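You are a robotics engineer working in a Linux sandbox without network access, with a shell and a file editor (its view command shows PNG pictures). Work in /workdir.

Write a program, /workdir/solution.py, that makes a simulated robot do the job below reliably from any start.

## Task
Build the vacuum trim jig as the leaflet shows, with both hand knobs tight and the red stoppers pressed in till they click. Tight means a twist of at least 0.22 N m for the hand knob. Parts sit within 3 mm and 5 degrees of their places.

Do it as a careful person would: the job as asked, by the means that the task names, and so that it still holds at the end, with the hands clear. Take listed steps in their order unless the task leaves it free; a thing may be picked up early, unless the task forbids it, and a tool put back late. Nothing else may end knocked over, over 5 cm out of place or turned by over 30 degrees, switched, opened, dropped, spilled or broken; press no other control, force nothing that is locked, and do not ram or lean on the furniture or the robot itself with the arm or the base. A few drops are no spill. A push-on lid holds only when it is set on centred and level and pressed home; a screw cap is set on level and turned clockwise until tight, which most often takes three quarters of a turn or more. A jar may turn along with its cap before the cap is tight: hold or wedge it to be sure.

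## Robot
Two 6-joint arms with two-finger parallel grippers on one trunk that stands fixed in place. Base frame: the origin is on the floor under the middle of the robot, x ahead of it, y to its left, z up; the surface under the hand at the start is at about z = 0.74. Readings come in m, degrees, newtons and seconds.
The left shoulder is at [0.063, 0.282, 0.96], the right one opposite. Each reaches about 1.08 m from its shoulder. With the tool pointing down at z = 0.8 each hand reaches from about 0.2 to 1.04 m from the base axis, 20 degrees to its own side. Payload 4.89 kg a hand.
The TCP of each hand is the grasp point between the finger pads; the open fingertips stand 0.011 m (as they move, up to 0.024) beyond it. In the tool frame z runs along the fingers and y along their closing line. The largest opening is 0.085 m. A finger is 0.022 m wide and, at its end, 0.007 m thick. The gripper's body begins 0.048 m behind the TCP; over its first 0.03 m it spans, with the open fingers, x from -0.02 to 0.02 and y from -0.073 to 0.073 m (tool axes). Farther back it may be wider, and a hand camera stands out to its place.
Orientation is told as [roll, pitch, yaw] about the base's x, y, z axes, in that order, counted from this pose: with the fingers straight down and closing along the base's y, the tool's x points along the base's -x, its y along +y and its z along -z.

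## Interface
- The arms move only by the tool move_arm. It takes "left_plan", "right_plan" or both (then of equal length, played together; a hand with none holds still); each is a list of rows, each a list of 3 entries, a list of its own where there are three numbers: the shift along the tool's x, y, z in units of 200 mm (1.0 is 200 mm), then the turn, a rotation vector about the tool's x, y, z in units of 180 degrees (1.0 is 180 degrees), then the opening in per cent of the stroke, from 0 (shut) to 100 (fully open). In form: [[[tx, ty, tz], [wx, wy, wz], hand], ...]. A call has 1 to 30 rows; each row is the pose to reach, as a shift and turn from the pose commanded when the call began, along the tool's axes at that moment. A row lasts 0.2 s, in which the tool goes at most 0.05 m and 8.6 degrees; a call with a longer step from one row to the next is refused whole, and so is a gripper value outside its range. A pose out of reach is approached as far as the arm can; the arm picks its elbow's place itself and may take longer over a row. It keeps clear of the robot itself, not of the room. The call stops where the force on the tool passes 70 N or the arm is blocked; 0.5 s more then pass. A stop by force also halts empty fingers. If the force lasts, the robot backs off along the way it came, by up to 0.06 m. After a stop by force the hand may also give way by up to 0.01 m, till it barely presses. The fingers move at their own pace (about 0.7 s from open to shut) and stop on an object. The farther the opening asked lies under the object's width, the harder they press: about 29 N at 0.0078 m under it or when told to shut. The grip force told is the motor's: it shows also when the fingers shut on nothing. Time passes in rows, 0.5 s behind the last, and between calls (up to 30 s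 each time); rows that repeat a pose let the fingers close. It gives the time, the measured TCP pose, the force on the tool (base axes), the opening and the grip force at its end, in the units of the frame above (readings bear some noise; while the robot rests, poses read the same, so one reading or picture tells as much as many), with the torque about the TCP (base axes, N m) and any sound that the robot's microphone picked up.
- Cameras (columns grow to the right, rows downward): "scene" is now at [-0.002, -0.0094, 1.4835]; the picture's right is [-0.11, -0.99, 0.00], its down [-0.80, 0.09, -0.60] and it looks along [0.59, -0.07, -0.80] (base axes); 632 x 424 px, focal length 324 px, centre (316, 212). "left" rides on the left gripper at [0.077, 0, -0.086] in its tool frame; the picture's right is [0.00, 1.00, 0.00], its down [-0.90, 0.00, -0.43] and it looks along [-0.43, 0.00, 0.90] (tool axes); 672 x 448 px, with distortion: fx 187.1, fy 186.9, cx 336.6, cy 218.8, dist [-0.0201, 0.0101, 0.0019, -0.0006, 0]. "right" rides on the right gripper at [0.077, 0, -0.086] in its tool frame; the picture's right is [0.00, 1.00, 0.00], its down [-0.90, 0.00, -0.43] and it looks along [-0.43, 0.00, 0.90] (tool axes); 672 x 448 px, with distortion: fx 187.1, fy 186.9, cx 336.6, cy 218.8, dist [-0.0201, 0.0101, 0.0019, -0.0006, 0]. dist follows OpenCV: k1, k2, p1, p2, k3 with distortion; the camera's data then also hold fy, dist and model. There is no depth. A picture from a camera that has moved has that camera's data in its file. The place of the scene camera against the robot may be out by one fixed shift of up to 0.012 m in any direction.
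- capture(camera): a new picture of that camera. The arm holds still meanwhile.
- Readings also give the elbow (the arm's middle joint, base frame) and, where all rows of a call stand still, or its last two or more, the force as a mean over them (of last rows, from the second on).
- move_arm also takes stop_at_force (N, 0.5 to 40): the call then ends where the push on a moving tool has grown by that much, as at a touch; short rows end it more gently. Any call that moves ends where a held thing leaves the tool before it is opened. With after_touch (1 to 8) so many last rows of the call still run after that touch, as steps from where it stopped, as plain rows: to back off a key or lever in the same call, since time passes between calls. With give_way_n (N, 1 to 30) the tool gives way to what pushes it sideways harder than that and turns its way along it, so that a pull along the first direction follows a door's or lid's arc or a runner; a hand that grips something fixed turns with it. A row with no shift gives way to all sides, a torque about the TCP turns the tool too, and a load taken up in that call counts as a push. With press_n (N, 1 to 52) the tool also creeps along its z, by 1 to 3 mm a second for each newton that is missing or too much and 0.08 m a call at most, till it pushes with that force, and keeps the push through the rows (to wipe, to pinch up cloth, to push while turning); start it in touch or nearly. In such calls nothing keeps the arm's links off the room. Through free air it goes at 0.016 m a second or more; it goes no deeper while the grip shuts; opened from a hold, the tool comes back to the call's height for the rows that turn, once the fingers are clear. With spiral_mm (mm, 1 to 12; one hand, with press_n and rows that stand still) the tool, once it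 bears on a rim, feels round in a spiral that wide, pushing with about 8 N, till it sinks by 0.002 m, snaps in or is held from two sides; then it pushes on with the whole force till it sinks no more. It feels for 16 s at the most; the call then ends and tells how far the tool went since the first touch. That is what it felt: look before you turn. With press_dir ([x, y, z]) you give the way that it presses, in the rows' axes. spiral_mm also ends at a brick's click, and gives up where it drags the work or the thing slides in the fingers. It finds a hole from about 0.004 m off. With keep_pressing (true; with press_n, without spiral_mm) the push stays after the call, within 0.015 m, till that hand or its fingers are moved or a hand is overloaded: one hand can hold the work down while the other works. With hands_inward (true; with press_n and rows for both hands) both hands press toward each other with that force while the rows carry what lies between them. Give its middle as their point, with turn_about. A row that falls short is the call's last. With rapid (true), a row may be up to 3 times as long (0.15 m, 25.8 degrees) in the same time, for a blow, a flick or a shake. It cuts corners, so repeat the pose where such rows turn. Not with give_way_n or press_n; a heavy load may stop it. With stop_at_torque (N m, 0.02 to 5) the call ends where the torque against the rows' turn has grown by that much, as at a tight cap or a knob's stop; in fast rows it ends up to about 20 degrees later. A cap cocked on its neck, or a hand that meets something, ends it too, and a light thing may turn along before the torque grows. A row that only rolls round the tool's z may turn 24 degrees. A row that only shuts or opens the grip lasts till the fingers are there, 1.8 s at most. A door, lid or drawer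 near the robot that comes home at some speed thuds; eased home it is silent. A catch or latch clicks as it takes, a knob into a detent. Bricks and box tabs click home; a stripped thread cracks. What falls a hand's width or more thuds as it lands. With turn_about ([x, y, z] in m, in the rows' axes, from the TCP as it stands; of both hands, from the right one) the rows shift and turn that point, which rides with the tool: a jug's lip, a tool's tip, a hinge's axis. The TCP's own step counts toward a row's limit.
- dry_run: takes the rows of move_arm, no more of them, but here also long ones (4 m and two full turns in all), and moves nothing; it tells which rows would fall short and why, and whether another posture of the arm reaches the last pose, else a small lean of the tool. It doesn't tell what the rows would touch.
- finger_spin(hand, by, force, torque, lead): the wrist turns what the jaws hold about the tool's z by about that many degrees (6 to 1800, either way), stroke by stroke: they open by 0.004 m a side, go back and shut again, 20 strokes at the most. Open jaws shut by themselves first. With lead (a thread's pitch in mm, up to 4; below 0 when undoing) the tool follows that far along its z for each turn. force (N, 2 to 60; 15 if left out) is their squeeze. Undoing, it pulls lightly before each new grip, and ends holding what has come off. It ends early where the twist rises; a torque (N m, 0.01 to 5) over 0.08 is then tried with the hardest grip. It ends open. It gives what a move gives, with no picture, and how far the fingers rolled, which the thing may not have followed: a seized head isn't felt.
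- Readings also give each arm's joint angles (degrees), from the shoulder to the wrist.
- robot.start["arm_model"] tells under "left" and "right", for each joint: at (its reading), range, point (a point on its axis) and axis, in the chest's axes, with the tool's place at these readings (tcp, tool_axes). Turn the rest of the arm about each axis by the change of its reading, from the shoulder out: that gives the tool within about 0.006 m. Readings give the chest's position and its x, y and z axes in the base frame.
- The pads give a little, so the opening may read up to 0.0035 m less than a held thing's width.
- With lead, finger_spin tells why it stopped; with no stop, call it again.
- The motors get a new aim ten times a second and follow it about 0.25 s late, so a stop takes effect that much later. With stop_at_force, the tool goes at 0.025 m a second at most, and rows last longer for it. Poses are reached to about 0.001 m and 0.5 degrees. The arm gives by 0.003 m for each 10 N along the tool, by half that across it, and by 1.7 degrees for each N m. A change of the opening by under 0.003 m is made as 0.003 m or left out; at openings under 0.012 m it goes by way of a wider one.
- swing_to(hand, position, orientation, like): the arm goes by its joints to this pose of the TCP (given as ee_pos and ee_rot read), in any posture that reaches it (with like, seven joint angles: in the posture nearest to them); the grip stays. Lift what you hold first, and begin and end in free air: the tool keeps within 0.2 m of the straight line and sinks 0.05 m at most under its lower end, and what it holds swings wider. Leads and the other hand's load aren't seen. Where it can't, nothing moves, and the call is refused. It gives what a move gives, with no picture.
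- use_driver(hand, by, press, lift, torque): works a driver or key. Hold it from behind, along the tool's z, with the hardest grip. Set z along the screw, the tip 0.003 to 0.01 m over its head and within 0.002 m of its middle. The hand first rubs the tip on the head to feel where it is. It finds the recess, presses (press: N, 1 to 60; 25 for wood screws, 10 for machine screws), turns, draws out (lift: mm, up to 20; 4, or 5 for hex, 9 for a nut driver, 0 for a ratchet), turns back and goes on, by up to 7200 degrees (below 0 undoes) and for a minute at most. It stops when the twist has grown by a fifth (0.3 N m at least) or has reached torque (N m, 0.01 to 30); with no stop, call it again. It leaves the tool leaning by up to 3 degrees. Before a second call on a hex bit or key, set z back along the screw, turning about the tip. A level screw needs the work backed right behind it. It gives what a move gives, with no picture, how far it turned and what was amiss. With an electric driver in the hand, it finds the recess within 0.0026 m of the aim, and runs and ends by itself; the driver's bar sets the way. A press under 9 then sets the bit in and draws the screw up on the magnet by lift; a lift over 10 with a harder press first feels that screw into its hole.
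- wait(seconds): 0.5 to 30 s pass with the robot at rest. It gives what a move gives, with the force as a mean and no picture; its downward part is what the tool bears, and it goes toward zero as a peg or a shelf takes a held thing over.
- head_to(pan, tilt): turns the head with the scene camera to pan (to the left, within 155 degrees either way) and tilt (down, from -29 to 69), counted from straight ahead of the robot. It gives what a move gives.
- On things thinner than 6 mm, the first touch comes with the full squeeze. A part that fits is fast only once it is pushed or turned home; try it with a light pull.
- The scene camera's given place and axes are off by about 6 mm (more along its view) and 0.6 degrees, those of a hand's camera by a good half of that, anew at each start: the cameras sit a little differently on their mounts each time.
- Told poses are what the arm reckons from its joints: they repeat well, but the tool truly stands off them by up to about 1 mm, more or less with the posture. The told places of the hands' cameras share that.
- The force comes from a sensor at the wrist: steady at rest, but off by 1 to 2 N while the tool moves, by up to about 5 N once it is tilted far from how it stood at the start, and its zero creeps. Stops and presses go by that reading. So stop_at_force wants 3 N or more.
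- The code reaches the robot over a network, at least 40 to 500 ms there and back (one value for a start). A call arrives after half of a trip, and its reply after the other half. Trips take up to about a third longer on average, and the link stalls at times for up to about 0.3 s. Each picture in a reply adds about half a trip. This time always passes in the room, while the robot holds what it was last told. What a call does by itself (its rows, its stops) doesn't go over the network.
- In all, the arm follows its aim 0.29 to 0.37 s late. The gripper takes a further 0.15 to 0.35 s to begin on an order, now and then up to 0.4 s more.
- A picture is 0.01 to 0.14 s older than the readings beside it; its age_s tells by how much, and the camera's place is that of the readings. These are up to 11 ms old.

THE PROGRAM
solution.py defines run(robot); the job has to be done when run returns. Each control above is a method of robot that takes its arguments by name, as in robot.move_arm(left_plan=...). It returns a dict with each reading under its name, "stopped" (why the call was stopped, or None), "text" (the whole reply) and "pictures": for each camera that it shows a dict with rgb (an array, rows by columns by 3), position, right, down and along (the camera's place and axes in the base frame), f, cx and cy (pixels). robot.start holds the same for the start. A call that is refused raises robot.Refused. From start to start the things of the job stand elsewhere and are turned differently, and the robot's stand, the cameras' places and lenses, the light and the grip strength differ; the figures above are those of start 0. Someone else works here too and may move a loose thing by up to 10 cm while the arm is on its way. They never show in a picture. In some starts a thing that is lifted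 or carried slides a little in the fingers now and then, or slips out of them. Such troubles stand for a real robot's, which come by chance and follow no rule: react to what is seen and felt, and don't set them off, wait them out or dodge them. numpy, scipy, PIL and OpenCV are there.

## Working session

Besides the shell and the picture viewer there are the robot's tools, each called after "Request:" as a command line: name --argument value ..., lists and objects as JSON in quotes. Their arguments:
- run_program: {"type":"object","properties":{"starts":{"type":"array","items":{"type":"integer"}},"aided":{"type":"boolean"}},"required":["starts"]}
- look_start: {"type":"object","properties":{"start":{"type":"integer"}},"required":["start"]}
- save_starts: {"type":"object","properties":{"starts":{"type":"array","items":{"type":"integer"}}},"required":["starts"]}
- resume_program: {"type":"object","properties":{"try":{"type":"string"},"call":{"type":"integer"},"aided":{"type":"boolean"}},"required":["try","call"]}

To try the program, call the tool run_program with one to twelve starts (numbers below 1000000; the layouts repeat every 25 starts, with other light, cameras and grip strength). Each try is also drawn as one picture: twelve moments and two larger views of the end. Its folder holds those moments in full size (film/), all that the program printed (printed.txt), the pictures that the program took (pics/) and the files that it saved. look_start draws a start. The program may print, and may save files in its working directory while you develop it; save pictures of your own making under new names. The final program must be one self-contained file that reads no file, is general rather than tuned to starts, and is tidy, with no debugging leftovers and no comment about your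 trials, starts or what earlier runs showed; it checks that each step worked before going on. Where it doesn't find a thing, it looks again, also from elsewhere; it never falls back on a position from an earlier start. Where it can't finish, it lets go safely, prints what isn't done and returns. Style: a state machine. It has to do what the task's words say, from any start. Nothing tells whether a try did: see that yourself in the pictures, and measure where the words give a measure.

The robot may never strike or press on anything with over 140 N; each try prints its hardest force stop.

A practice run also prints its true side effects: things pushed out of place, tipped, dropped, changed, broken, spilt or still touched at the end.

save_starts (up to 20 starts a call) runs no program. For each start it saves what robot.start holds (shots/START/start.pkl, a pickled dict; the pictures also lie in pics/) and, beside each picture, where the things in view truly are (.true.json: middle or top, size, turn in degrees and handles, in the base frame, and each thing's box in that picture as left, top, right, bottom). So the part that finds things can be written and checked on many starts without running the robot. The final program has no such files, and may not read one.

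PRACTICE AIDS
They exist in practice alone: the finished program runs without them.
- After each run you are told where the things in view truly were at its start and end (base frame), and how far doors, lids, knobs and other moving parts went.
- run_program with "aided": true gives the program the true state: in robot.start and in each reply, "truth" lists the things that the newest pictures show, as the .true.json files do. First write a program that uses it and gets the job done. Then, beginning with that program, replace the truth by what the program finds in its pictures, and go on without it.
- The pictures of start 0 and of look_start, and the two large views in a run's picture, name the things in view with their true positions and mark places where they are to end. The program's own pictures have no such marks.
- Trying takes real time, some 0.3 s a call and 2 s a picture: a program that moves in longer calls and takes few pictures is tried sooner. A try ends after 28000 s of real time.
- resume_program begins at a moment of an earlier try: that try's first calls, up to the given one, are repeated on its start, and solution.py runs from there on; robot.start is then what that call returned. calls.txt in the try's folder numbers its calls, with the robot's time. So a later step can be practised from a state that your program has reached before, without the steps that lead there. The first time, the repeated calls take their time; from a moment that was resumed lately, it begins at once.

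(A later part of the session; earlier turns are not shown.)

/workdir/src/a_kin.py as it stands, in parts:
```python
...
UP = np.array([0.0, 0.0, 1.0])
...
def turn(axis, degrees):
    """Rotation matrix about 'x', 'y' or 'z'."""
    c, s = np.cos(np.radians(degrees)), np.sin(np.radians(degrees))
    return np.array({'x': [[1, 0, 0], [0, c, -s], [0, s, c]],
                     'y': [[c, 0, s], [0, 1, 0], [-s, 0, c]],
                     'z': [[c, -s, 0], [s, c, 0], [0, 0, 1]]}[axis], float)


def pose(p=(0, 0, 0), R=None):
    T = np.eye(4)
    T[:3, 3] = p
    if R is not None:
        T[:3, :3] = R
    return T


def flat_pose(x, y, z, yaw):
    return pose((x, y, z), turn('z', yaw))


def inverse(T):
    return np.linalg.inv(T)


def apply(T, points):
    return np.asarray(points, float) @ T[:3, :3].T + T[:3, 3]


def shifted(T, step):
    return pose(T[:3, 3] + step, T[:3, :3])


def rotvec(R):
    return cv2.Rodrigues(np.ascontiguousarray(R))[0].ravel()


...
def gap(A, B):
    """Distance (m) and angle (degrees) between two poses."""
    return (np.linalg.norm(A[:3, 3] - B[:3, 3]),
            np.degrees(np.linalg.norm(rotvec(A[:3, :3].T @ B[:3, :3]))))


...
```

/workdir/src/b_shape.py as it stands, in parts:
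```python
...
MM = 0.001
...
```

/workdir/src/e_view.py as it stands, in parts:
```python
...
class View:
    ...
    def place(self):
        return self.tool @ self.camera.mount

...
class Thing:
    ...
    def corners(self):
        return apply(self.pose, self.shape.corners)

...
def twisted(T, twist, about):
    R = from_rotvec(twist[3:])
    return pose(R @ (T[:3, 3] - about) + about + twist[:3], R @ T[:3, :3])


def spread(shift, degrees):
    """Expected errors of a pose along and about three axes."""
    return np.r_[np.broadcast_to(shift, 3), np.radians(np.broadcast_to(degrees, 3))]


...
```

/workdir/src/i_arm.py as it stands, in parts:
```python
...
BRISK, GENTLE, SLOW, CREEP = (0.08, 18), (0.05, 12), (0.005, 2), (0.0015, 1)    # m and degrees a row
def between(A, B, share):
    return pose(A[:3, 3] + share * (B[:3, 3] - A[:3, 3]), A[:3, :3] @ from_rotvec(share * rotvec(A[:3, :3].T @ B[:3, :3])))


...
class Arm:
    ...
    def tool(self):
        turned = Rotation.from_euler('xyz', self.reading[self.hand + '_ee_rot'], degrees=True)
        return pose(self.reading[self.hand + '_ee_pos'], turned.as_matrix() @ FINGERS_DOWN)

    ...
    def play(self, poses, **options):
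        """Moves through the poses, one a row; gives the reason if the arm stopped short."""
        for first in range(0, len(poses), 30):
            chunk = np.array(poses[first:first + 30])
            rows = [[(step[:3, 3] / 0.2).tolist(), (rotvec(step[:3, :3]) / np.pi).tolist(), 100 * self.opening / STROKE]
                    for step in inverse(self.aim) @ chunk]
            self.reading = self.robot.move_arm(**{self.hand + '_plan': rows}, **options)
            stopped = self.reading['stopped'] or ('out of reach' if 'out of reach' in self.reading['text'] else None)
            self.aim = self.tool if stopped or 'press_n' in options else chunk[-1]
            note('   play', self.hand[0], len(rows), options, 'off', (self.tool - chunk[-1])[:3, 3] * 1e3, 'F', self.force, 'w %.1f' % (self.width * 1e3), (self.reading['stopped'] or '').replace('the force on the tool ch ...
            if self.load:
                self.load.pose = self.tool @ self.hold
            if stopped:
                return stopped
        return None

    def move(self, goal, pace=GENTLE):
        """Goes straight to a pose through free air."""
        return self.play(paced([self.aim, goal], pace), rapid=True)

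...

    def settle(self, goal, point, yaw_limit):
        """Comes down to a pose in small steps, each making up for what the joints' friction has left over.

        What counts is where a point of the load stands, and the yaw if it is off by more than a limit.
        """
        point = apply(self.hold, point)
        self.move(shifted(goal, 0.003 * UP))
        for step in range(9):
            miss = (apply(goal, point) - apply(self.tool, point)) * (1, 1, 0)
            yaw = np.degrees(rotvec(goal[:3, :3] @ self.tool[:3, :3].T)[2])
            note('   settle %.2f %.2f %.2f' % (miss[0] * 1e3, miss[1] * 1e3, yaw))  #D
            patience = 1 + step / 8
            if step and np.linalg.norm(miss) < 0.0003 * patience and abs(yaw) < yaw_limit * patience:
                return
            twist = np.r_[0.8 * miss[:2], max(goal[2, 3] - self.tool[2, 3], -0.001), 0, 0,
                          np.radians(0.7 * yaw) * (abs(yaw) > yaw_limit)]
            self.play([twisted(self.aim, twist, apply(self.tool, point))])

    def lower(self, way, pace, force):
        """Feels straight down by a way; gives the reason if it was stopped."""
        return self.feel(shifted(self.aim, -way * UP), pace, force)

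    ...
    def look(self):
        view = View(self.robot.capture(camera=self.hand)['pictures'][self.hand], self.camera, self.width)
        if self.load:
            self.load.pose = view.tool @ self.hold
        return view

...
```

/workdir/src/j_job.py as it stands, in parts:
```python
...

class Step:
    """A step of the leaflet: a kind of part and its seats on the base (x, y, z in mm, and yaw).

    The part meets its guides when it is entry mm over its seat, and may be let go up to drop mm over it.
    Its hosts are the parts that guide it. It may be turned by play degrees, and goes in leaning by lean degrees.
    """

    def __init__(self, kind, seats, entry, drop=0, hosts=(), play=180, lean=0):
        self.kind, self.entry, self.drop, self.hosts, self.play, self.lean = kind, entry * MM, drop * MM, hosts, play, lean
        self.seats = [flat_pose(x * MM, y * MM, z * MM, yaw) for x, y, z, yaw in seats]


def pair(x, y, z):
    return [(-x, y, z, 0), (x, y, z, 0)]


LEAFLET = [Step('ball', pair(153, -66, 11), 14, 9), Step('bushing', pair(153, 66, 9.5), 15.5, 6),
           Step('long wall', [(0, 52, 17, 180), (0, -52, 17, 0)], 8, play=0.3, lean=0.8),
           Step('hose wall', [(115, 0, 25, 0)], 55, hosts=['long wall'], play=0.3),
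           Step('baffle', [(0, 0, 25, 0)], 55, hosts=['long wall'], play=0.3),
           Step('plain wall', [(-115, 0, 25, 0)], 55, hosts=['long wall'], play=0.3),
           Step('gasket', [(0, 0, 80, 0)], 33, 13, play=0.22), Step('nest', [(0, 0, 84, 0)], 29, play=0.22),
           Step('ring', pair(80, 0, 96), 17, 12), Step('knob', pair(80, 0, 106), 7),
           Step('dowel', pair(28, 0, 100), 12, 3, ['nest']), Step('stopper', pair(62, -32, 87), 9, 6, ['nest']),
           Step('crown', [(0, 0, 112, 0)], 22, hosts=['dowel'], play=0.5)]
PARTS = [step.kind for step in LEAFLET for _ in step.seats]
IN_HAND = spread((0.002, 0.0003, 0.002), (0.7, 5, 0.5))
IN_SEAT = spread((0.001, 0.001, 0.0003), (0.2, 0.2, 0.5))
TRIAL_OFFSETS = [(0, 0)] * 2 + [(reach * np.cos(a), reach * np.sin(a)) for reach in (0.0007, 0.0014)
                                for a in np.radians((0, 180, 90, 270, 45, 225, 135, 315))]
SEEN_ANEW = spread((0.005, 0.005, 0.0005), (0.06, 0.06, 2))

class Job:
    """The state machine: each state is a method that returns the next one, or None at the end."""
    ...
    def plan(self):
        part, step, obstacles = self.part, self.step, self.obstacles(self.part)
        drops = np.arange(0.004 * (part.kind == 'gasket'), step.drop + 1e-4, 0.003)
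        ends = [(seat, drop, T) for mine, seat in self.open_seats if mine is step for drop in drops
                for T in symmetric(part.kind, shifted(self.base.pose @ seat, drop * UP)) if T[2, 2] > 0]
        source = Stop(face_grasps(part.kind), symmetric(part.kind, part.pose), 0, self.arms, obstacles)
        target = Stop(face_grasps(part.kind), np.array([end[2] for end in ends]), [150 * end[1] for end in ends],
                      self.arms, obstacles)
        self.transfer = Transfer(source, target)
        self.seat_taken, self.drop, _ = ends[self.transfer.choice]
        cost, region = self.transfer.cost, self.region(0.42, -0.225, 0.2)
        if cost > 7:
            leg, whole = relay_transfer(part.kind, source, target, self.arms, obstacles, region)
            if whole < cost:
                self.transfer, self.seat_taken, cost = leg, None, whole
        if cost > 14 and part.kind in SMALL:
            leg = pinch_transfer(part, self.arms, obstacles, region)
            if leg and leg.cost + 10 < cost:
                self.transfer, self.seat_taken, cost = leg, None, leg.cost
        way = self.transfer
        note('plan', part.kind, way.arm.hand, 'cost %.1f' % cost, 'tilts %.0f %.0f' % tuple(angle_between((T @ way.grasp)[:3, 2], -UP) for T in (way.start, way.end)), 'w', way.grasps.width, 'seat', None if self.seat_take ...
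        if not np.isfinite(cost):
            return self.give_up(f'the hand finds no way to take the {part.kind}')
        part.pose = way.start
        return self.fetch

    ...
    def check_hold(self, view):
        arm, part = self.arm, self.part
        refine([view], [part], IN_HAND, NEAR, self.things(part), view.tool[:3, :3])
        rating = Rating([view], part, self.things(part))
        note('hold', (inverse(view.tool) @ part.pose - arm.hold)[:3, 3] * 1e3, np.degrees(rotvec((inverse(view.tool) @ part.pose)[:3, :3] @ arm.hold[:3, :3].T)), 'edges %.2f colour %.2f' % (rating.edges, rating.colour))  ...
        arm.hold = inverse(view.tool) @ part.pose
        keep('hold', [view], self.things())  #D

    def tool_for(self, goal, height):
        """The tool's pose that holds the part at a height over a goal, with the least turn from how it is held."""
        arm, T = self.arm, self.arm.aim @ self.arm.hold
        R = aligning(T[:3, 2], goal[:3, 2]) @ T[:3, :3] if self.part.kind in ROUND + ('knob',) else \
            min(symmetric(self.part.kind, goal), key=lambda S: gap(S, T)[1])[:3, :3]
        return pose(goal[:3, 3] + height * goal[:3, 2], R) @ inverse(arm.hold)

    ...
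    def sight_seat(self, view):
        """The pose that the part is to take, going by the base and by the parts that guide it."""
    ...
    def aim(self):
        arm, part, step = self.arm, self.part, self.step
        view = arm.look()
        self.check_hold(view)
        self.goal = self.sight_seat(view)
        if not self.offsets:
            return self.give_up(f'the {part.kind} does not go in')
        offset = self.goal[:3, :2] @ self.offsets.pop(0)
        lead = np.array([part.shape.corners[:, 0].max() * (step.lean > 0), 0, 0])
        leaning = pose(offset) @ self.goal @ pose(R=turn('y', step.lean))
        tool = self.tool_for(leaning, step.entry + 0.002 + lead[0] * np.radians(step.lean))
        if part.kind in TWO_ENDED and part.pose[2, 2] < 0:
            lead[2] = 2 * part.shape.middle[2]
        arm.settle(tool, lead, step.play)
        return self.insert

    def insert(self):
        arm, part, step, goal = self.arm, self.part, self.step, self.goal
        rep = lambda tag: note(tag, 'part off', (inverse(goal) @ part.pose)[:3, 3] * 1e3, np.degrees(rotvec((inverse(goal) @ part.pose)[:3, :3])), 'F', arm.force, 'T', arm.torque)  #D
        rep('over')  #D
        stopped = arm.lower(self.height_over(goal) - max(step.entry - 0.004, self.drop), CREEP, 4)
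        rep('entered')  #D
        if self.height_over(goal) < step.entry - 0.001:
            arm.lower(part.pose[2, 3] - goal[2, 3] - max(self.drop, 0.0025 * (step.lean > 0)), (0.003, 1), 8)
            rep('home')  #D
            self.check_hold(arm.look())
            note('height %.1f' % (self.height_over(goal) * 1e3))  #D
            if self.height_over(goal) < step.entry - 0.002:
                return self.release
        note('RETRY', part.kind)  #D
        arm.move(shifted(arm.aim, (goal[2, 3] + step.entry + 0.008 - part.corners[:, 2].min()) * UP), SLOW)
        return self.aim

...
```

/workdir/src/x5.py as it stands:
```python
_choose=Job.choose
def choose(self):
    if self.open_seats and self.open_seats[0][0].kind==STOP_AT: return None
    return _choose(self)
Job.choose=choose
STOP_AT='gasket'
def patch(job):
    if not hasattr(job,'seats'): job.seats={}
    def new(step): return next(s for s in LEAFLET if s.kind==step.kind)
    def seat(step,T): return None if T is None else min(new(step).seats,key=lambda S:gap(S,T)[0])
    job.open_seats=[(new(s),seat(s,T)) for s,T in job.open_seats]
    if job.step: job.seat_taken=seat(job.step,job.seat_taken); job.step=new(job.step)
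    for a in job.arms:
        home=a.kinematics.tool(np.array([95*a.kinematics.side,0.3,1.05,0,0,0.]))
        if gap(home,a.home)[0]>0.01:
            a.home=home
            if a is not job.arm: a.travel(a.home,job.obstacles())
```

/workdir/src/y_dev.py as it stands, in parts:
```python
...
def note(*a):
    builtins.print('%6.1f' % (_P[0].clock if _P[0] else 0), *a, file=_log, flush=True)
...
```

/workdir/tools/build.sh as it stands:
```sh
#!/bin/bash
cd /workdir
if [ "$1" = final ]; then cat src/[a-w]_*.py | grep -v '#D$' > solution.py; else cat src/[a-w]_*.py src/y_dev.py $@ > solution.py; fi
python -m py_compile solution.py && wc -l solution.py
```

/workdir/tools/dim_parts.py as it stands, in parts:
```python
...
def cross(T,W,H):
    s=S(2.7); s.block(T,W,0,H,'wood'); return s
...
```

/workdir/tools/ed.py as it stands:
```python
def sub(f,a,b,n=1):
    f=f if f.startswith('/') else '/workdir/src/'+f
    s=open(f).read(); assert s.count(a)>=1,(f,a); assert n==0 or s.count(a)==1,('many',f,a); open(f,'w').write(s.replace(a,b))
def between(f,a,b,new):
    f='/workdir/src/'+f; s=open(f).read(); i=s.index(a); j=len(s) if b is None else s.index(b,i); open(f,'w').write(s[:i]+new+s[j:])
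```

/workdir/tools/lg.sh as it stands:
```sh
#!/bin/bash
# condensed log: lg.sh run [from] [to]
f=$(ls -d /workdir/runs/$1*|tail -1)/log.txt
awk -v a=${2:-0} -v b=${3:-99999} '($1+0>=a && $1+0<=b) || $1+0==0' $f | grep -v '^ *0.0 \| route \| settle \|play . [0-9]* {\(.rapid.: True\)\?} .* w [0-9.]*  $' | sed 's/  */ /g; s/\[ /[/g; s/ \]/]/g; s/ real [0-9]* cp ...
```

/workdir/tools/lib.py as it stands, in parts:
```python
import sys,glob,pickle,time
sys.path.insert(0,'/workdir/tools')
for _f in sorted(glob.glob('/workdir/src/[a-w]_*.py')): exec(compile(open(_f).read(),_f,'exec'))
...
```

Request:
resume_program --try "019_start20" --call 163

```text
start 20: the program ran to its end; ended at 359 s after 55 calls; force stops 0; side effects: fx side1 is still touched; picture: runs/024_start20/film.png
truly, at the start (base frame, m): jig base middle [0.503, 0.15, 0.797], turned -90.0 degrees; long wall middle [0.49, 0.442, 0.771], turned 3.0 degrees; long wall middle [0.52, 0.375, 0.771], turned -4.0 degrees; plain end wall middle [0.333, -0.188, 0.767], turned 107.0 degrees; holed baffle middle [0.582, -0.138, 0.767], turned 68.0 degrees; hose end wall middle [0.402, -0.098, 0.767], turned 178.0 degrees; fiber gasket middle [0.463, 0.556, 0.756], turned 5.0 degrees; resin nest middle [0.499, -0.329, 0.754], turned 169.0 degrees; crown block middle [0.322, -0.098, 0.751], turned -82.0 degrees; dowel pin middle [0.263, 0.09, 0.757], turned 152.0 degrees; spacer ring middle [0.294, 0.445, 0.745], turned 26.0 degrees; tooling ball middle [0.267, 0.249, 0.76], turned -90.0 degrees; flanged bushing middle [0.264, -0.051, 0.752], turned 170.0 degrees; dowel pin middle [0.277, 0.322, 0.757], turned -113.0 degrees; spacer ring middle [0.325, 0.336, 0.745], turned -86.0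 degrees; tooling ball middle [0.354, 0.393, 0.76], turned -143.0 degrees
truly, at the end (base frame, m): jig base middle [0.503, 0.15, 0.797], turned -90.0 degrees; long wall middle [0.49, 0.442, 0.771], turned 3.0 degrees; long wall middle [0.526, 0.389, 0.85], turned -11.0 degrees; plain end wall middle [0.333, -0.188, 0.767], turned 107.0 degrees; holed baffle middle [0.582, -0.138, 0.767], turned 68.0 degrees; hose end wall middle [0.402, -0.098, 0.767], turned 178.0 degrees; fiber gasket middle [0.463, 0.556, 0.756], turned 5.0 degrees; resin nest middle [0.499, -0.329, 0.754], turned 169.0 degrees; crown block middle [0.322, -0.098, 0.751], turned -82.0 degrees; dowel pin middle [0.263, 0.09, 0.757], turned 152.0 degrees; spacer ring middle [0.294, 0.445, 0.745], turned 26.0 degrees; tooling ball middle [0.437, 0.303, 0.771], turned -91.0 degrees; flanged bushing middle [0.569, -0.003, 0.762], turned -153.0 degrees; dowel pin middle [0.277, 0.322, 0.757], turned -113.0 degrees; spacer ring middle [0.325, 0.336, 0.745], turned -86.0 degrees; tooling ball middle [0.437, -0.003, 0.771], turned 159.0 degrees
```

```bash
cd /workdir && grep " Q " runs/024_start20/log.txt | sed 's/  */ /g' | cut -c9-
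```

```text
 move [-0.55 -0.71 1.2 -0. -0.35 0.01]
 0 down [-0.35 -0.71 0.8 -0.02 -0.25 0.01]
 0 down [-0.35 -0.61 0.9 -0.02 -0.25 0.01]
 0 corr [ 0.75 0.49 0.9 -0. -0.35 0.01]
 0 down [ 0.25 -0.01 1.1 -0.02 -0.25 0.01]
 0 down [ 0.35 0.09 0.6 -0.02 -0.25 0.01]
 move [ 0.49 -0.89 1.3 -0.04 -0.01 0.08]
 1 down [-0.41 -1.09 1.1 -0.04 -0.01 0.08]
 1 down [-0.41 -0.69 1.2 -0.04 -0.01 0.08]
 1 corr [ 0.49 0.31 1.1 -0.04 -0.01 0.08]
 1 down [ 0.69 0.41 1.3 -0.04 -0.01 0.08]
 1 down [ 0.79 0.41 1.1 -0.04 -0.01 0.08]
 move [-0.02 -0.71 0.97 -0.05 -0.12 -0.21]
 2 down [-0.12 -0.41 1.17 -0.05 -0.12 -0.21]
 2 down [ 0.08 -0.41 1.37 -0.05 -0.12 -0.21]
 2 corr [ 0.28 -0.41 0.77 -0.05 -0.12 -0.21]
 2 down [ 0.28 -0.41 1.17 -0.05 -0.12 -0.21]
 2 down [ 0.28 -0.21 1.27 -0.05 -0.12 -0.21]
 move [-0.32 -0.05 0.54 -0.08 -0.04 0.07]
 0 down [-0.32 -0.15 1.04 -0.08 -0.04 0.17]
 0 down [-0.22 -0.15 0.74 -0.08 -0.04 0.17]
 0 corr [-0.12 -0.45 1.24 -0.08 -0.04 0.17]
 0 down [ 0.08 -0.35 0.64 -0.08 -0.04 0.17]
 0 down [-0.22 -0.15 1.24 -0.08 -0.04 0.17]
 move [ 0.31 -0.2 0.96 -0.28 0.01 -0.18]
 1 down [ 0.11 -0. 1.16 -0.29 0.11 -0.28]
 1 down [ 0.11 -0.2 0.46 -0.28 0.01 -0.28]
 1 corr [ 0.21 -0.4 0.96 -0.28 0.01 -0.28]
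 1 down [ 0.31 -0. 0.76 -0.29 0.11 -0.28]
 1 down [ 0.41 -0.1 1.06 -0.28 0.01 -0.28]
 move [ 0.23 -0.54 1.09 -0.25 0.09 0.08]
 2 down [ 0.13 -0.54 1.09 -0.25 0.09 0.08]
 2 down [ 0.23 -0.54 0.99 -0.25 0.09 0.08]
 2 corr [ 0.43 -0.34 1.49 -0.25 0.09 0.08]
 2 down [ 0.53 -0.34 1.29 -0.25 0.09 0.08]
 2 down [ 0.53 -0.34 0.89 -0.25 0.09 0.08]
 move [-0.22 -0.62 1.02 0.14 -0.14 -0.38]
 0 down [-0.42 -0.52 0.52 0.14 -0.14 -0.38]
 0 down [-0.32 -0.62 1.12 0.14 -0.14 -0.38]
 0 corr [ 0.58 -0.42 0.52 0.14 -0.14 -0.38]
 0 down [ 0.68 -0.32 1.02 0.14 -0.14 -0.38]
 0 down [ 0.48 -0.52 1.02 0.14 -0.14 -0.38]
 move [ 0.03 -1.27 1.12 -0.01 0.15 0.11]
 1 down [ 0.43 -0.97 1.32 -0.02 0.05 0.11]
 1 down [ 0.33 -0.97 1.22 -0.01 0.15 0.11]
 1 corr [-0.17 -0.07 0.82 -0.01 0.15 0.11]
 1 down [-0.07 0.13 0.92 -0.01 0.15 0.11]
 1 down [ 0.03 -0.07 0.92 -0.01 0.15 0.11]
 move [ 0.17 -0.89 0.85 0. 0.04 -0.01]
 2 down [ 0.07 -0.89 1.15 0. 0.04 -0.01]
 2 down [ 0.37 -0.89 0.85 0. 0.04 -0.01]
 2 corr [ 0.17 0.11 0.95 0. 0.04 -0.01]
 2 down [ 0.17 0.31 1.05 0. 0.04 -0.01]
 2 down [ 0.27 0.11 1.05 0. 0.04 -0.01]
```

```bash
cd /workdir && cat > /tmp/e1.py <<'EOF'
import sys; sys.path.insert(0,'/workdir/tools')
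from ed import *
between('i_arm.py','    def settle(self','    def lower(self','''    def settle(self, goal, point):
        """Goes to a pose and trims it till a point of the load stands right over its place.

        The arm makes no step under a millimetre or half a degree, so the last bit is made up by leaning.
        """
        point = apply(self.hold, point)
        self.move(goal)
        shifts = leans = 0
        while True:
            miss = (apply(goal, point) - apply(self.tool, point)) * (1, 1, 0)
            error = np.r_[(goal - self.tool)[:2, 3], 0, rotvec(goal[:3, :3] @ self.tool[:3, :3].T)]
            note('   settle %.2f %.2f' % (miss[0] * 1e3, miss[1] * 1e3), np.degrees(error[3:]))  #D
            if not leans and shifts < 3 and (np.linalg.norm(miss) > 0.0008 or abs(error[5]) > np.radians(0.3)):
                shifts += 1
                twist = np.r_[miss - np.cross(error[5] * UP, self.tool[:3, :3] @ point), 0, 0, error[5]]
            elif leans < 3 and np.linalg.norm(miss) > 0.00025:
                leans += 1
                lean = np.cross(miss, UP) / max(-self.tool[2, :3] @ point, 0.02)
                twist = np.r_[0, 0, 0, np.clip(lean - error[3:], -0.022, 0.022)[:2] + error[3:5], 0]
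            else:
                return
            self.play([twisted(self.aim, twist, self.aim[:3, 3])])

''')
sub('j_job.py',"arm.settle(tool, lead, step.play)","arm.settle(tool, lead)")
EOF
python /tmp/e1.py; cat > src/x4.py <<'EOF'
def aim(self):
    arm, part, step = self.arm, self.part, self.step
    for x,y,yaw,lean in [(0,0,0,0),(0.5,0,0,0),(-0.5,0,0,0),(1,0,0,0),(-1,0,0,0),(0,0.5,0,0),(0,-0.5,0,0),(0,1,0,0),(0,-1,0,0),(0,0,0,1.5),(0,0,0.5,1.5),(0,0,-0.5,1.5),(0,0,1,1.5),(0,0,-1,1.5),(0,0,0.5,3),(0,0,-0.5,3)]:
        view = arm.look(); self.check_hold(view); goal = self.sight_seat(view)
        lead = np.array([0.13 * (lean > 0), 0, 0])
        G = goal @ pose(lead) @ flat_pose(x*MM,y*MM,0,yaw) @ pose(-lead) @ pose(R=turn('y', lean))
        arm.settle(self.tool_for(G, step.entry + 0.002 + lead[0] * np.radians(lean)), lead)
        def where():
            D=inverse(goal)@part.pose; return 'lead %s trail %s'%(apply(D,(0.13,0,0))*1e3,apply(D,(-0.13,0,0))*1e3)
        a=where()
        st=arm.lower(part.pose[2,3]-goal[2,3]-max(0.003,0.13*np.radians(lean)-0.001), CREEP, 5)
        self.check_hold(arm.look())
        note('Q',(x,y,yaw,lean),a,'->','STOP' if st else 'free',where(),arm.force)
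        arm.move(shifted(arm.aim, (goal[2, 3] + step.entry + 0.008 - part.corners[:, 2].min()) * UP), SLOW)
Job.aim=aim
EOF
tools/build.sh src/x5.py src/x4.py
```

```text
2087 solution.py
```

Request:
resume_program --try "019_start20" --call 163

```text
start 20: the program ran to its end; ended at 439 s after 126 calls; force stops 0; side effects: fx side1 is still touched; picture: runs/025_start20/film.png
truly, at the start (base frame, m): jig base middle [0.503, 0.15, 0.797], turned -90.0 degrees; long wall middle [0.49, 0.442, 0.771], turned 3.0 degrees; long wall middle [0.52, 0.375, 0.771], turned -4.0 degrees; plain end wall middle [0.333, -0.188, 0.767], turned 107.0 degrees; holed baffle middle [0.582, -0.138, 0.767], turned 68.0 degrees; hose end wall middle [0.402, -0.098, 0.767], turned 178.0 degrees; fiber gasket middle [0.463, 0.556, 0.756], turned 5.0 degrees; resin nest middle [0.499, -0.329, 0.754], turned 169.0 degrees; crown block middle [0.322, -0.098, 0.751], turned -82.0 degrees; dowel pin middle [0.263, 0.09, 0.757], turned 152.0 degrees; spacer ring middle [0.294, 0.445, 0.745], turned 26.0 degrees; tooling ball middle [0.267, 0.249, 0.76], turned -90.0 degrees; flanged bushing middle [0.264, -0.051, 0.752], turned 170.0 degrees; dowel pin middle [0.277, 0.322, 0.757], turned -113.0 degrees; spacer ring middle [0.325, 0.336, 0.745], turned -86.0 degrees; tooling ball middle [0.354, 0.393, 0.76], turned -143.0 degrees
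truly, at the end (base frame, m): jig base middle [0.503, 0.15, 0.797], turned -90.0 degrees; long wall middle [0.49, 0.442, 0.771], turned 3.0 degrees; long wall middle [0.452, 0.147, 0.812], turned -90.0 degrees; plain end wall middle [0.333, -0.188, 0.767], turned 107.0 degrees; holed baffle middle [0.582, -0.138, 0.767], turned 68.0 degrees; hose end wall middle [0.402, -0.098, 0.767], turned 178.0 degrees; fiber gasket middle [0.463, 0.556, 0.756], turned 5.0 degrees; resin nest middle [0.499, -0.329, 0.754], turned 169.0 degrees; crown block middle [0.322, -0.098, 0.751], turned -82.0 degrees; dowel pin middle [0.263, 0.09, 0.757], turned 152.0 degrees; spacer ring middle [0.294, 0.445, 0.745], turned 26.0 degrees; tooling ball middle [0.437, 0.303, 0.771], turned -91.0 degrees; flanged bushing middle [0.569, -0.003, 0.762], turned -153.0 degrees; dowel pin middle [0.277, 0.322, 0.757], turned -113.0 degrees; spacer ring middle [0.325, 0.336, 0.745], turned -86.0 degrees; tooling ball middle [0.437, -0.003, 0.771], turned 159.0 degrees
```

```bash
cd /workdir && grep " Q " runs/025_start20/log.txt | sed 's/  */ /g' | cut -c9-; grep settle runs/025_start20/log.txt | head -20
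```

```text
 (0, 0, 0, 0) lead [129.79 0.13 9.3 ] trail [-130.18 0.22 13.07] -> free lead [129.95 0.22 2.17] trail [-130.04 0.19 4.6 ] [-0.1 -0.3 -1.4]
 (0.5, 0, 0, 0) lead [130.59 -0.16 11.39] trail [-129.41 -0.07 11.38] -> free lead [130.59 -0.49 6.43] trail [-129.36 -0.17 1.26] [0.4 1.9 2.7]
 (-0.5, 0, 0, 0) lead [129.62 0.07 9.97] trail [-130.37 0.31 11.9 ] -> free lead [128.96 0.01 1.6 ] trail [-130.97 -0.09 7.85] [-0.4 -2.9 1.4]
 (1, 0, 0, 0) lead [131. 0.98 12. ] trail [-128.98 0.86 9.17] -> free lead [131.1 0.23 7.21] trail [-128.86 0.21 2.51] [-1. 3.4 0.9]
 (-1, 0, 0, 0) lead [128.96 -0.06 12.47] trail [-131.02 -0.26 9.56] -> STOP lead [127.56 0.29 4.02] trail [-132.4 -0.16 8.66] [ 0.1 -0.5 -1.7]
 (0, 0.5, 0, 0) lead [130.03 0.65 9.28] trail [-129.97 0.45 9.6 ] -> free lead [129.56 0.43 4.12] trail [-130.44 0.14 4.36] [ 0.1 -0.9 -1.7]
 (0, -0.5, 0, 0) lead [130.18 -0.29 9.99] trail [-129.82 -0.52 9.42] -> free lead [129.89 0.18 4.06] trail [-130.11 -0.2 3.44] [ 0. 0.1 -2.2]
 (0, 1, 0, 0) lead [130.18 0.96 10.28] trail [-129.82 0.94 9.38] -> STOP lead [129.57 1.88 7.21] trail [-130.42 0.5 7.74] [-1.5 -1.2 -2. ]
 (0, -1, 0, 0) lead [129.35 -1.11 10.1 ] trail [-130.65 -1.91 10.26] -> STOP lead [129.15 -0.15 6.08] trail [-130.84 -1.01 7.99] [ 0.5 0.2 -1.3]
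 (0, 0, 0, 1.5) lead [129.53 0.12 10.66] trail [-130.4 -0.51 16.7 ] -> free lead [129.43 0.8 -0.32] trail [-130.44 -0.09 7.84] [-1.1 -1.6 0.7]
 (0, 0, 0.5, 1.5) lead [130.39 0.01 9.99] trail [-129.51 -2.69 16.82] -> STOP lead [129.84 0.15 5. ] trail [-130.07 -2.43 11.09] [ 0.3 -0.9 -1.3]
 (0, 0, -0.5, 1.5) lead [130.43 0.03 10.32] trail [-129.49 1.95 16.54] -> STOP lead [130.4 0.3 6.03] trail [-129.57 2.33 9.18] [ 0.3 -0.9 -0.8]
 (0, 0, 1, 1.5) lead [130.4 0.24 9.57] trail [-129.46 -4.28 16.98] -> STOP lead [130.57 0.73 7.45] trail [-129.36 -3.91 11.39] [ 0.1 0.2 -1.4]
 (0, 0, -1, 1.5) lead [130.54 -0.19 9.16] trail [-129.26 5.26 17.97] -> STOP lead [130.25 0.2 6.02] trail [-129.59 5.32 13.71] [-0.1 0.1 -1.6]
 (0, 0, 0.5, 3) lead [131.02 0.2 10.67] trail [-128.71 -1.41 22.39] -> STOP lead [131.13 0.47 8.56] trail [-128.8 -0.9 14.68] [-0.4 -0.3 -2.7]
 (0, 0, -0.5, 3) lead [130.66 0.16 7.75] trail [-128.65 1.18 26.61] -> STOP lead [131.02 0.27 7.45] trail [-128.6 1.47 21.41] [-0.1 -0.4 -1.4]
 287.1    settle 0.33 0.51 [-0.13  0.13  0.12]
 288.3    settle 0.43 0.41 [-0.13  0.13  0.02]
 289.5    settle -0.18 -0.20 [-0.83  0.63  0.02]
 290.7    settle -0.18 -0.20 [-0.83  0.63  0.02]
 297.2    settle -0.18 0.89 [0.   0.17 0.02]
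 298.3    settle 0.12 0.09 [0.   0.17 0.02]
 304.8    settle 1.11 0.63 [-0.03 -0.06  0.05]
 306.0    settle -0.49 0.43 [-0.03 -0.06  0.05]
 307.2    settle -0.29 0.13 [-0.43 -0.56  0.05]
 308.4    settle -0.19 0.13 [-0.43 -0.56  0.05]
 315.0    settle 0.28 0.81 [ 0.12  0.1  -0.02]
 316.2    settle 0.68 -0.09 [ 0.22  0.1  -0.02]
 317.4    settle 0.38 -0.09 [ 0.12  0.6  -0.03]
 318.6    settle -0.62 -0.19 [ 0.02  1.1  -0.03]
 319.8    settle -0.92 0.01 [ 0.62  0.7  -0.03]
 326.2    settle 1.26 0.87 [ 0.24 -0.03 -0.04]
 327.4    settle -0.84 0.57 [ 0.24 -0.13 -0.04]
 328.6    settle 0.46 -0.33 [ 0.24 -0.03 -0.04]
 329.9    settle 0.26 -0.33 [ 0.14  0.47 -0.04]
 331.0    settle 0.16 -0.03 [ 0.64  0.47 -0.05]
```

```bash
cd /workdir && cat > src/x4.py <<'EOF'
def seat(self):
    arm=self.arm; rng=np.random.default_rng(1)
    arm.move(shifted(arm.aim,0.06*UP)); G0=arm.aim.copy()
    def err(G):
        T=arm.tool; return np.r_[(T-G)[:3,3]*1e3, np.degrees(rotvec(T[:3,:3]@G[:3,:3].T))]
    for k in range(12):
        G=pose(G0[:3,3]+rng.uniform(-.02,.02,3),turn('z',rng.uniform(-40,40))@turn('y',rng.uniform(-2,2))@G0[:3,:3]); arm.move(G); line=''
        size=(2.5,4,7)[k%3]
        for j in range(5):
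            e=err(G); line+=' (%5.2f %5.2f %5.2f)'%(e[0],e[1],e[5])
            if j==4: break
            A=twisted(arm.aim,np.r_[-e[:2]*MM,0,0,0,-np.radians(e[5])],arm.aim[:3,3])
            K=twisted(A,np.r_[size*MM,size*MM,size*MM,0,0,np.radians(size/2)],A[:3,3])
            arm.play([K,K,A])
        note('Q',size,line)
Job.seat=seat
EOF
tools/build.sh src/x5.py src/x4.py
```

```text
2088 solution.py
```

Request:
resume_program --try "019_start20" --call 163

```text
start 20: the program ran to its end; ended at 383 s after 61 calls; force stops 0; side effects: fx side1 is still touched; picture: runs/026_start20/film.png
truly, at the start (base frame, m): jig base middle [0.503, 0.15, 0.797], turned -90.0 degrees; long wall middle [0.49, 0.442, 0.771], turned 3.0 degrees; long wall middle [0.52, 0.375, 0.771], turned -4.0 degrees; plain end wall middle [0.333, -0.188, 0.767], turned 107.0 degrees; holed baffle middle [0.582, -0.138, 0.767], turned 68.0 degrees; hose end wall middle [0.402, -0.098, 0.767], turned 178.0 degrees; fiber gasket middle [0.463, 0.556, 0.756], turned 5.0 degrees; resin nest middle [0.499, -0.329, 0.754], turned 169.0 degrees; crown block middle [0.322, -0.098, 0.751], turned -82.0 degrees; dowel pin middle [0.263, 0.09, 0.757], turned 152.0 degrees; spacer ring middle [0.294, 0.445, 0.745], turned 26.0 degrees; tooling ball middle [0.267, 0.249, 0.76], turned -90.0 degrees; flanged bushing middle [0.264, -0.051, 0.752], turned 170.0 degrees; dowel pin middle [0.277, 0.322, 0.757], turned -113.0 degrees; spacer ring middle [0.325, 0.336, 0.745], turned -86.0 degrees; tooling ball middle [0.354, 0.393, 0.76], turned -143.0 degrees
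truly, at the end (base frame, m): jig base middle [0.503, 0.15, 0.797], turned -90.0 degrees; long wall middle [0.49, 0.442, 0.771], turned 3.0 degrees; long wall middle [0.503, 0.388, 0.876], turned 26.0 degrees; plain end wall middle [0.333, -0.188, 0.767], turned 107.0 degrees; holed baffle middle [0.582, -0.138, 0.767], turned 68.0 degrees; hose end wall middle [0.402, -0.098, 0.767], turned 178.0 degrees; fiber gasket middle [0.463, 0.556, 0.756], turned 5.0 degrees; resin nest middle [0.499, -0.329, 0.754], turned 169.0 degrees; crown block middle [0.322, -0.098, 0.751], turned -82.0 degrees; dowel pin middle [0.263, 0.09, 0.757], turned 152.0 degrees; spacer ring middle [0.294, 0.445, 0.745], turned 26.0 degrees; tooling ball middle [0.437, 0.303, 0.771], turned -91.0 degrees; flanged bushing middle [0.569, -0.003, 0.762], turned -153.0 degrees; dowel pin middle [0.277, 0.322, 0.757], turned -113.0 degrees; spacer ring middle [0.325, 0.336, 0.745], turned -86.0 degrees; tooling ball middle [0.437, -0.003, 0.771], turned 159.0 degrees
```

```bash
cd /workdir && grep " Q " runs/026_start20/log.txt | cut -c9- | sort -s -k1,1
```

```text
 2.5  (-0.45 -0.41 -0.12) ( 0.05 -0.31  0.28) ( 0.05  0.89 -0.33) (-0.25 -0.41  0.28) ( 0.65 -0.51 -0.22)
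 2.5  (-0.62 -0.65 -0.01) (-0.12 -0.35 -0.01) ( 0.18  0.35 -0.01) ( 0.08  0.15 -0.01) ( 0.18 -0.05 -0.01)
 2.5  (-0.82 -0.42 -0.16) ( 0.38 -0.42  0.34) (-0.12  0.38 -0.16) ( 0.08 -0.62 -0.16) (-0.32  0.08  0.14)
 2.5  (-0.56 -0.42  0.14) ( 0.14 -0.32 -0.47) ( 0.34 -0.22  0.23) ( 0.04 -0.12  0.13) (-0.06 -0.02 -0.07)
 4  (-0.71 -0.99  0.10) ( 0.39  0.01 -0.00) ( 0.09  0.01 -0.10) ( 0.29  0.31 -0.20) (-0.51  0.51  0.10)
 4  (-0.09 -0.70 -0.19) (-0.19  0.20  0.31) ( 0.21 -0.30 -0.29) (-0.39 -0.10  0.21) ( 0.01  0.40  0.01)
 4  (-0.97 -1.07 -0.08) ( 0.33  0.63  0.12) ( 0.23 -0.67  0.02) ( 0.03 -0.27 -0.17) ( 0.13  0.43  0.12)
 4  (-0.71 -0.17 -0.12) ( 0.39 -0.47  0.08) ( 0.09  0.23 -0.12) (-0.21  0.03  0.08) (-0.11 -0.07 -0.12)
 7  (-0.22  0.09 -0.30) (-0.22 -0.11  0.29) (-0.52 -0.81 -0.11) (-0.02 -0.01  0.09) ( 0.48  0.49  0.09)
 7  (-0.27 -0.94 -0.08) (-0.37 -0.04  0.02) ( 0.43  0.56 -0.08) (-0.47 -0.44  0.02) ( 0.03  0.66  0.12)
 7  (-0.23 -0.89 -0.14) (-0.23  0.21 -0.04) (-0.33 -0.09  0.36) ( 0.07 -0.29 -0.34) ( 0.37  0.21  0.26)
 7  (-0.84 -0.80 -0.05) ( 0.26  0.00  0.05) ( 0.16  0.00  0.05) (-0.14  0.70  0.05) (-0.44 -0.40 -0.15)
```

```bash
cd /workdir && cat > /tmp/e1.py <<'EOF'
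import sys; sys.path.insert(0,'/workdir/tools')
from ed import *
between('i_arm.py','    def settle(self','    def lower(self','''    def settle(self, goal, points):
        """Goes to a pose so closely that these points of the load stand right over their places.

        The arm makes no step under a millimetre, so it comes up to the pose again and again till it lands well.
        """
        points, middle = apply(self.hold, points), apply(self.hold, np.mean(points, 0))
        self.move(goal)
        for count in range(1, 14):
            miss = np.linalg.norm((apply(goal, points) - apply(self.tool, points))[:, :2], axis=1).max()
            note('   settle %d %.2f' % (count, miss * 1e3))  #D
            if miss < (0.3 + 0.025 * count) * MM:
                return
            error = np.r_[(apply(goal, middle) - apply(self.tool, middle))[:2], 0, 0, 0,
                          rotvec(goal[:3, :3] @ self.tool[:3, :3].T)[2]]
            aim = twisted(self.aim, error / min(count, 3), apply(self.tool, middle))
            away = twisted(aim, spread((0.002, 0.002, 0.003), (0, 0, 1.2)), aim[:3, 3])
            self.play([away, away, aim])

''')
between('j_job.py','class Step:','def pair','''class Step:
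    """A step of the leaflet: a kind of part and its seats on the base (x, y, z in mm, and yaw).

    The part meets its guides when it is entry mm over its seat, and may be let go up to drop mm over it.
    It meets them at the points that lie span from its middle, and its hosts are the parts that guide it.
    """

    def __init__(self, kind, seats, entry, drop=0, span=(0, 0), hosts=()):
        self.kind, self.entry, self.drop, self.hosts = kind, entry * MM, drop * MM, hosts
        self.seats = [flat_pose(x * MM, y * MM, z * MM, yaw) for x, y, z, yaw in seats]
        self.guides = np.outer((-MM, MM), (*span, 0))


''')
between('j_job.py','LEAFLET =','PARTS =','''LEAFLET = [Step('ball', pair(153, -66, 11), 14, 9), Step('bushing', pair(153, 66, 9.5), 15.5, 6),
           Step('long wall', [(0, 52, 17, 180), (0, -52, 17, 0)], 8, 2, (130, 0)),
           Step('hose wall', [(115, 0, 25, 0)], 55, 0, (0, 48), ['long wall']),
           Step('baffle', [(0, 0, 25, 0)], 55, 0, (0, 48), ['long wall']),
           Step('plain wall', [(-115, 0, 25, 0)], 55, 0, (0, 48), ['long wall']),
           Step('gasket', [(0, 0, 80, 0)], 33, 13, (80, 0)), Step('nest', [(0, 0, 84, 0)], 29, 0, (80, 0)),
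           Step('ring', pair(80, 0, 96), 17, 12), Step('knob', pair(80, 0, 106), 7),
           Step('dowel', pair(28, 0, 100), 12, 3, hosts=['nest']), Step('stopper', pair(62, -32, 87), 9, 6, hosts=['nest']),
           Step('crown', [(0, 0, 112, 0)], 22, 0, (28, 0), ['dowel'])]
''')
between('j_job.py','TRIAL_OFFSETS','SEEN_ANEW =','''TRIAL_OFFSETS = [(0, 0)] * 3 + [(reach * np.cos(a), reach * np.sin(a)) for reach in (0.0006, 0.0012)
                                for a in np.radians((0, 180, 90, 270, 45, 225, 135, 315))]
''')
between('j_job.py','        offset = self.goal[:3, :2]','        return self.insert','''        tool = self.tool_for(shifted(self.goal, self.goal[:3, :2] @ self.offsets.pop(0)), step.entry + 0.002)
        arm.settle(tool, step.guides + (part.pose[2, 2] < 0) * 2 * part.shape.middle)
''')
sub('j_job.py',"max(self.drop, 0.0025 * (step.lean > 0))","self.drop")
sub('j_job.py',"drops = np.arange(0.004 * (part.kind == 'gasket'), step.drop + 1e-4, 0.003)","drops = np.arange({'gasket': 0.004, 'long wall': 0.002}.get(part.kind, 0), step.drop + 1e-4, 0.003)")
EOF
python /tmp/e1.py; grep "== choose" runs/022_start20/log.txt | tail -2; cat > src/x4.py <<'EOF'
STOP_AT='knob'
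def seat(self):
    arm=self.arm
    def see(tag):
        v=arm.look(); self.check_hold(v); note('Q',tag,arm.width*1e3,arm.force,arm.torque)
    see('a'); self.robot.wait(seconds=3); see('waited')
    arm.move(shifted(arm.aim,0.01*UP),SLOW); see('slow up')
    arm.move(shifted(arm.aim,0.03*UP),(0.02,5)); see('up')
    arm.move(shifted(arm.aim,-0.04*UP),(0.02,5)); see('down')
    arm.move(shifted(arm.aim,0.06*UP)); see('gentle up')
    arm.move(pose(arm.aim[:3,3],turn('z',30)@arm.aim[:3,:3])); see('turn')
    arm.move(shifted(arm.aim,np.array([0,-0.15,0.03]))); see('across')
Job.seat=seat
EOF
tools/build.sh src/x5.py src/x4.py
```

```text
 459.4 == choose call 281 real 433 cpu 3 mem 179 baffle
 499.9 == choose call 303 real 516 cpu 4 mem 179 plain wall
2076 solution.py
```

Request:
resume_program --try "022_start20" --call 303

```text
start 20: the program ran to its end; ended at 537 s after 24 calls; force stops 0; side effects: fx gasket is still touched; picture: runs/027_start20/film.png
truly, at the start (base frame, m): jig base middle [0.503, 0.15, 0.797], turned -90.0 degrees; long wall middle [0.49, 0.442, 0.771], turned 3.0 degrees; long wall middle [0.52, 0.375, 0.771], turned -4.0 degrees; plain end wall middle [0.333, -0.188, 0.767], turned 107.0 degrees; holed baffle middle [0.582, -0.138, 0.767], turned 68.0 degrees; hose end wall middle [0.402, -0.098, 0.767], turned 178.0 degrees; fiber gasket middle [0.463, 0.556, 0.756], turned 5.0 degrees; resin nest middle [0.499, -0.329, 0.754], turned 169.0 degrees; crown block middle [0.322, -0.098, 0.751], turned -82.0 degrees; dowel pin middle [0.263, 0.09, 0.757], turned 152.0 degrees; spacer ring middle [0.294, 0.445, 0.745], turned 26.0 degrees; tooling ball middle [0.267, 0.249, 0.76], turned -90.0 degrees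; flanged bushing middle [0.264, -0.051, 0.752], turned 170.0 degrees; dowel pin middle [0.277, 0.322, 0.757], turned -113.0 degrees; spacer ring middle [0.325, 0.336, 0.745], turned -86.0 degrees; tooling ball middle [0.354, 0.393, 0.76], turned -143.0 degrees
truly, at the end (base frame, m): jig base middle [0.503, 0.15, 0.797], turned -90.0 degrees; long wall middle [0.555, 0.151, 0.788], turned 90.0 degrees; long wall middle [0.451, 0.151, 0.788], turned -90.0 degrees; plain end wall middle [0.503, 0.265, 0.792], turned 90.0 degrees; holed baffle middle [0.503, 0.151, 0.792], turned 90.0 degrees; hose end wall middle [0.504, 0.025, 0.792], turned -89.0 degrees; fiber gasket middle [0.438, 0.397, 0.875], turned 36.0 degrees; resin nest middle [0.499, -0.329, 0.754], turned 169.0 degrees; crown block middle [0.322, -0.098, 0.751], turned -82.0 degrees; dowel pin middle [0.263, 0.09, 0.757], turned 152.0 degrees; spacer ring middle [0.294, 0.445, 0.745], turned 26.0 degrees; tooling ball middle [0.437, 0.303, 0.771], turned -91.0 degrees; flanged bushing middle [0.569, -0.003, 0.762], turned -153.0 degrees; dowel pin middle [0.277, 0.322, 0.757], turned -113.0 degrees; spacer ring middle [0.325, 0.336, 0.745], turned -86.0 degrees; tooling ball middle [0.437, -0.003, 0.771], turned 159.0 degrees
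```

```bash
cd /workdir && W=200 tools/lg.sh 027 | head -60
```

```text
 500.2 resume /workdir/runs/027_start20 500.2
 500.2 resumed /workdir/runs/022_start20/state_0303_499.9.pkl
 500.2 == choose call 303 plain wall
 500.2 == plan call 303 gasket
 500.2 plan gasket left cost 1.7 tilts 0 0 w 0.016 seat [0. 0. 80.] drop 0.007
 500.2 == fetch call 303 gasket
 509.0 fetch gasket moved 0.4 0.0 edges 0.78 colour 1.00
 514.9 play l 6 {'stop_at_force': 6} off [0.1 0.32 0.96] F [-0.1 -0.3 -0.1] w 30.0 
 516.7 gripped 16.0 for 16.0 34.8
 517.9 hold [0.26 0.02 -0.35] [0.36 0.15 0.09] edges 0.83 colour 1.00
 517.9 == seat call 312 gasket
 517.9 hold [-0.02 -0.01 -0.1] [0.1 -0. -0.] edges 0.82 colour 1.00
 517.9 Q a 16.0 [-0.3 -0.9 -1.1] [0.07 -0.05 0.]
 522.8 hold [0.02 -0.02 -0.02] [0.04 -0.01 -0.02] edges 0.82 colour 1.00
 522.8 Q waited 16.0 [-0.3 -0.9 -1.1] [0.07 -0.05 0.]
 525.1 hold [0.01 0.01 0.05] [-0.02 0.01 -0.03] edges 0.82 colour 1.00
 525.1 Q slow up 16.0 [-0.3 0. -1.5] [-0.05 -0.04 -0.01]
 527.2 hold [0.02 -0.02 0.02] [-0.03 -0.01 0.01] edges 0.84 colour 1.00
 527.2 Q up 16.0 [-0.5 0.4 -1.9] [-0.1 -0.07 -0.02]
 529.5 hold [-0.03 0.02 -0.06] [0.11 0.03 -0.02] edges 0.81 colour 1.00
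 529.5 Q down 16.0 [-0.1 -0.3 -0.9] [0. -0.03 0.]
 531.5 hold [0.01 0.01 0.05] [-0.03 -0. -0.02] edges 0.84 colour 1.00
 531.5 Q gentle up 16.0 [0.8 -0.2 -2.] [-0.02 0.1 0.]
 533.8 hold [0.04 0.01 0.07] [-0.05 -0.02 -0.01] edges 0.84 colour 1.00
 533.8 Q turn 16.0 [0.6 -1.2 -1.] [0.13 0.04 0.]
 536.3 hold [0.03 0.02 0.12] [-0.09 -0.02 0.02] edges 0.85 colour 1.00
 536.3 Q across 16.0 [-0.1 -0.1 -0.8] [0. -0.03 0.]
```

```bash
cd /workdir && grep -h "left the tool" runs/0*/log.txt | cut -c1-140; awk '$1>=508 && $1<=512' runs/019_start20/log.txt | cut -c1-200; grep -h " hold " runs/019_start20/log.txt | cut -c1-100
```

```text
 511.8    play l 16 {'rapid': True} off [ 13.99 317.93   8.5 ] F [ 0.2  0.2 -0.2] w 0.0 stopped in row 6 (left hand): the held thing left th
 508.1    play l 1 {} off [-2.71 -0.21  3.56] F [-0.1 -0.5 -0.3] w 16.0  
 508.1 gripped 16.0 for 16.0 35.0
 509.3    play l 1 {'rapid': True} off [-3.21 -0.51  3.26] F [ 0.3  0.1 -1.7] w 16.0  
 509.3 hold [-0.07 -0.05 -0.17] [ 0.58 -0.3   0.17] edges 0.84 colour 1.00
 509.3 == seat call 255 real 594 cpu 14 mem 209 gasket
 509.3   route 0.895 room 7.0 [-18.09   0.45   0.89  -0.45   0.47 -71.56]
 511.8    play l 16 {'rapid': True} off [ 13.99 317.93   8.5 ] F [ 0.2  0.2 -0.2] w 0.0 stopped in row 6 (left hand): the held thing left the tool; the commanded pose is now the measured one stopped i
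 511.8 hold [-0.28  0.02  0.12] [0.08 0.11 0.18] edges 0.07 colour 0.14
 511.8 base seen [ 1.15 -0.32  0.89] [0.42 0.03 0.36]
 131.0 hold [0.14 0.   0.17] [-0.  -1.2 -0. ] edges 0.51 colour 0.67
 134.1 hold [ 0.32 -0.02  0.04] [-0.   0.5 -0. ] edges 0.53 colour 0.56
 166.4 hold [-0.07 -0.01  0.28] [ 0.02 -1.45  0.  ] edges 0.47 colour 0.56
 170.7 hold [ 0.28 -0.    0.04] [0.04 0.53 0.  ] edges 0.38 colour 0.46
 207.0 hold [0.46 0.02 0.35] [ 0.05 -0.4   0.01] edges 0.75 colour 0.93
 210.9 hold [0.21 0.02 0.14] [0.02 0.66 0.  ] edges 0.75 colour 0.87
 253.2 hold [-0.8  -0.01  0.64] [-0.02 -0.72 -0.  ] edges 0.74 colour 0.91
 258.9 hold [0.07 0.01 0.16] [-0.03  0.28 -0.  ] edges 0.73 colour 0.89
 280.4 hold [ 0.56 -0.04 -0.03] [-0.05  0.45  0.04] edges 0.87 colour 0.95
 285.3 hold [ 0.04 -0.02  0.07] [ 0.03  0.07 -0.02] edges 0.74 colour 0.99
 326.7 hold [ 0.1  -0.09  0.12] [ 0.17 -0.02  0.02] edges 0.90 colour 1.00
 331.7 hold [ 0.   -0.07  0.05] [0.05 0.01 0.01] edges 0.84 colour 0.99
 363.9 hold [0.14 0.01 0.2 ] [ 0.17  1.27 -0.11] edges 0.74 colour 0.98
 368.3 hold [-0.26  0.1   0.11] [-0.13 -0.22  0.03] edges 0.74 colour 0.98
 407.5 hold [-0.62 -0.16  0.88] [ 0.36 -0.26 -0.14] edges 0.79 colour 1.00
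 412.1 hold [ 0.21 -0.03 -0.15] [-0.02  0.16  0.05] edges 0.69 colour 1.00
 457.3 hold [ 2.17 -0.02  0.29] [0.18 1.85 0.09] edges 0.93 colour 1.00
 463.1 hold [-0.2  -0.01 -0.  ] [-0.05 -0.27 -0.05] edges 0.84 colour 1.00
 509.3 hold [-0.07 -0.05 -0.17] [ 0.58 -0.3   0.17] edges 0.84 colour 1.00
 511.8 hold [-0.28  0.02  0.12] [0.08 0.11 0.18] edges 0.07 colour 0.14
 543.2 hold [0.59 0.12 0.62] [-0.02 -0.16 -0.05] edges 0.71 colour 0.65
 548.4 hold [-0.12  0.02  0.25] [-0.06  0.26  0.05] edges 0.72 colour 0.68
 607.1 hold [ 0.56 -0.    0.19] [ 0.01 -0.05  0.  ] edges 0.80 colour 1.00
 611.3 hold [-0.68  0.08 -0.61] [0.05 0.18 0.01] edges 0.66 colour 0.81
 659.2 hold [0.38 0.02 0.45] [ 0.02 -0.37 -0.  ] edges 0.94 colour 0.86
 664.5 hold [ 0.54  0.04 -0.55] [ 0.05  0.73 -0.01] edges 0.86 colour 0.65
```

```bash
cd /workdir && cat > /tmp/e1.py <<'EOF'
import sys; sys.path.insert(0,'/workdir/tools')
from ed import *
sub('i_arm.py','''            self.aim = self.tool if stopped or 'press_n' in options else chunk[-1]
''','''            drifted = 'rapid' in options and max(np.divide(gap(self.tool, chunk[-1]), (0.001, 0.6))) > 1
            self.aim = self.tool if stopped or drifted or 'press_n' in options else chunk[-1]
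''')
EOF
python /tmp/e1.py; cat > src/x4.py <<'EOF'
STOP_AT='dowel'
_seat=Job.seat
def seat(self):
    if self.part.kind=='knob': return None
    return _seat(self)
Job.seat=seat
EOF
tools/build.sh src/x5.py src/x4.py
```

```text
2070 solution.py
```

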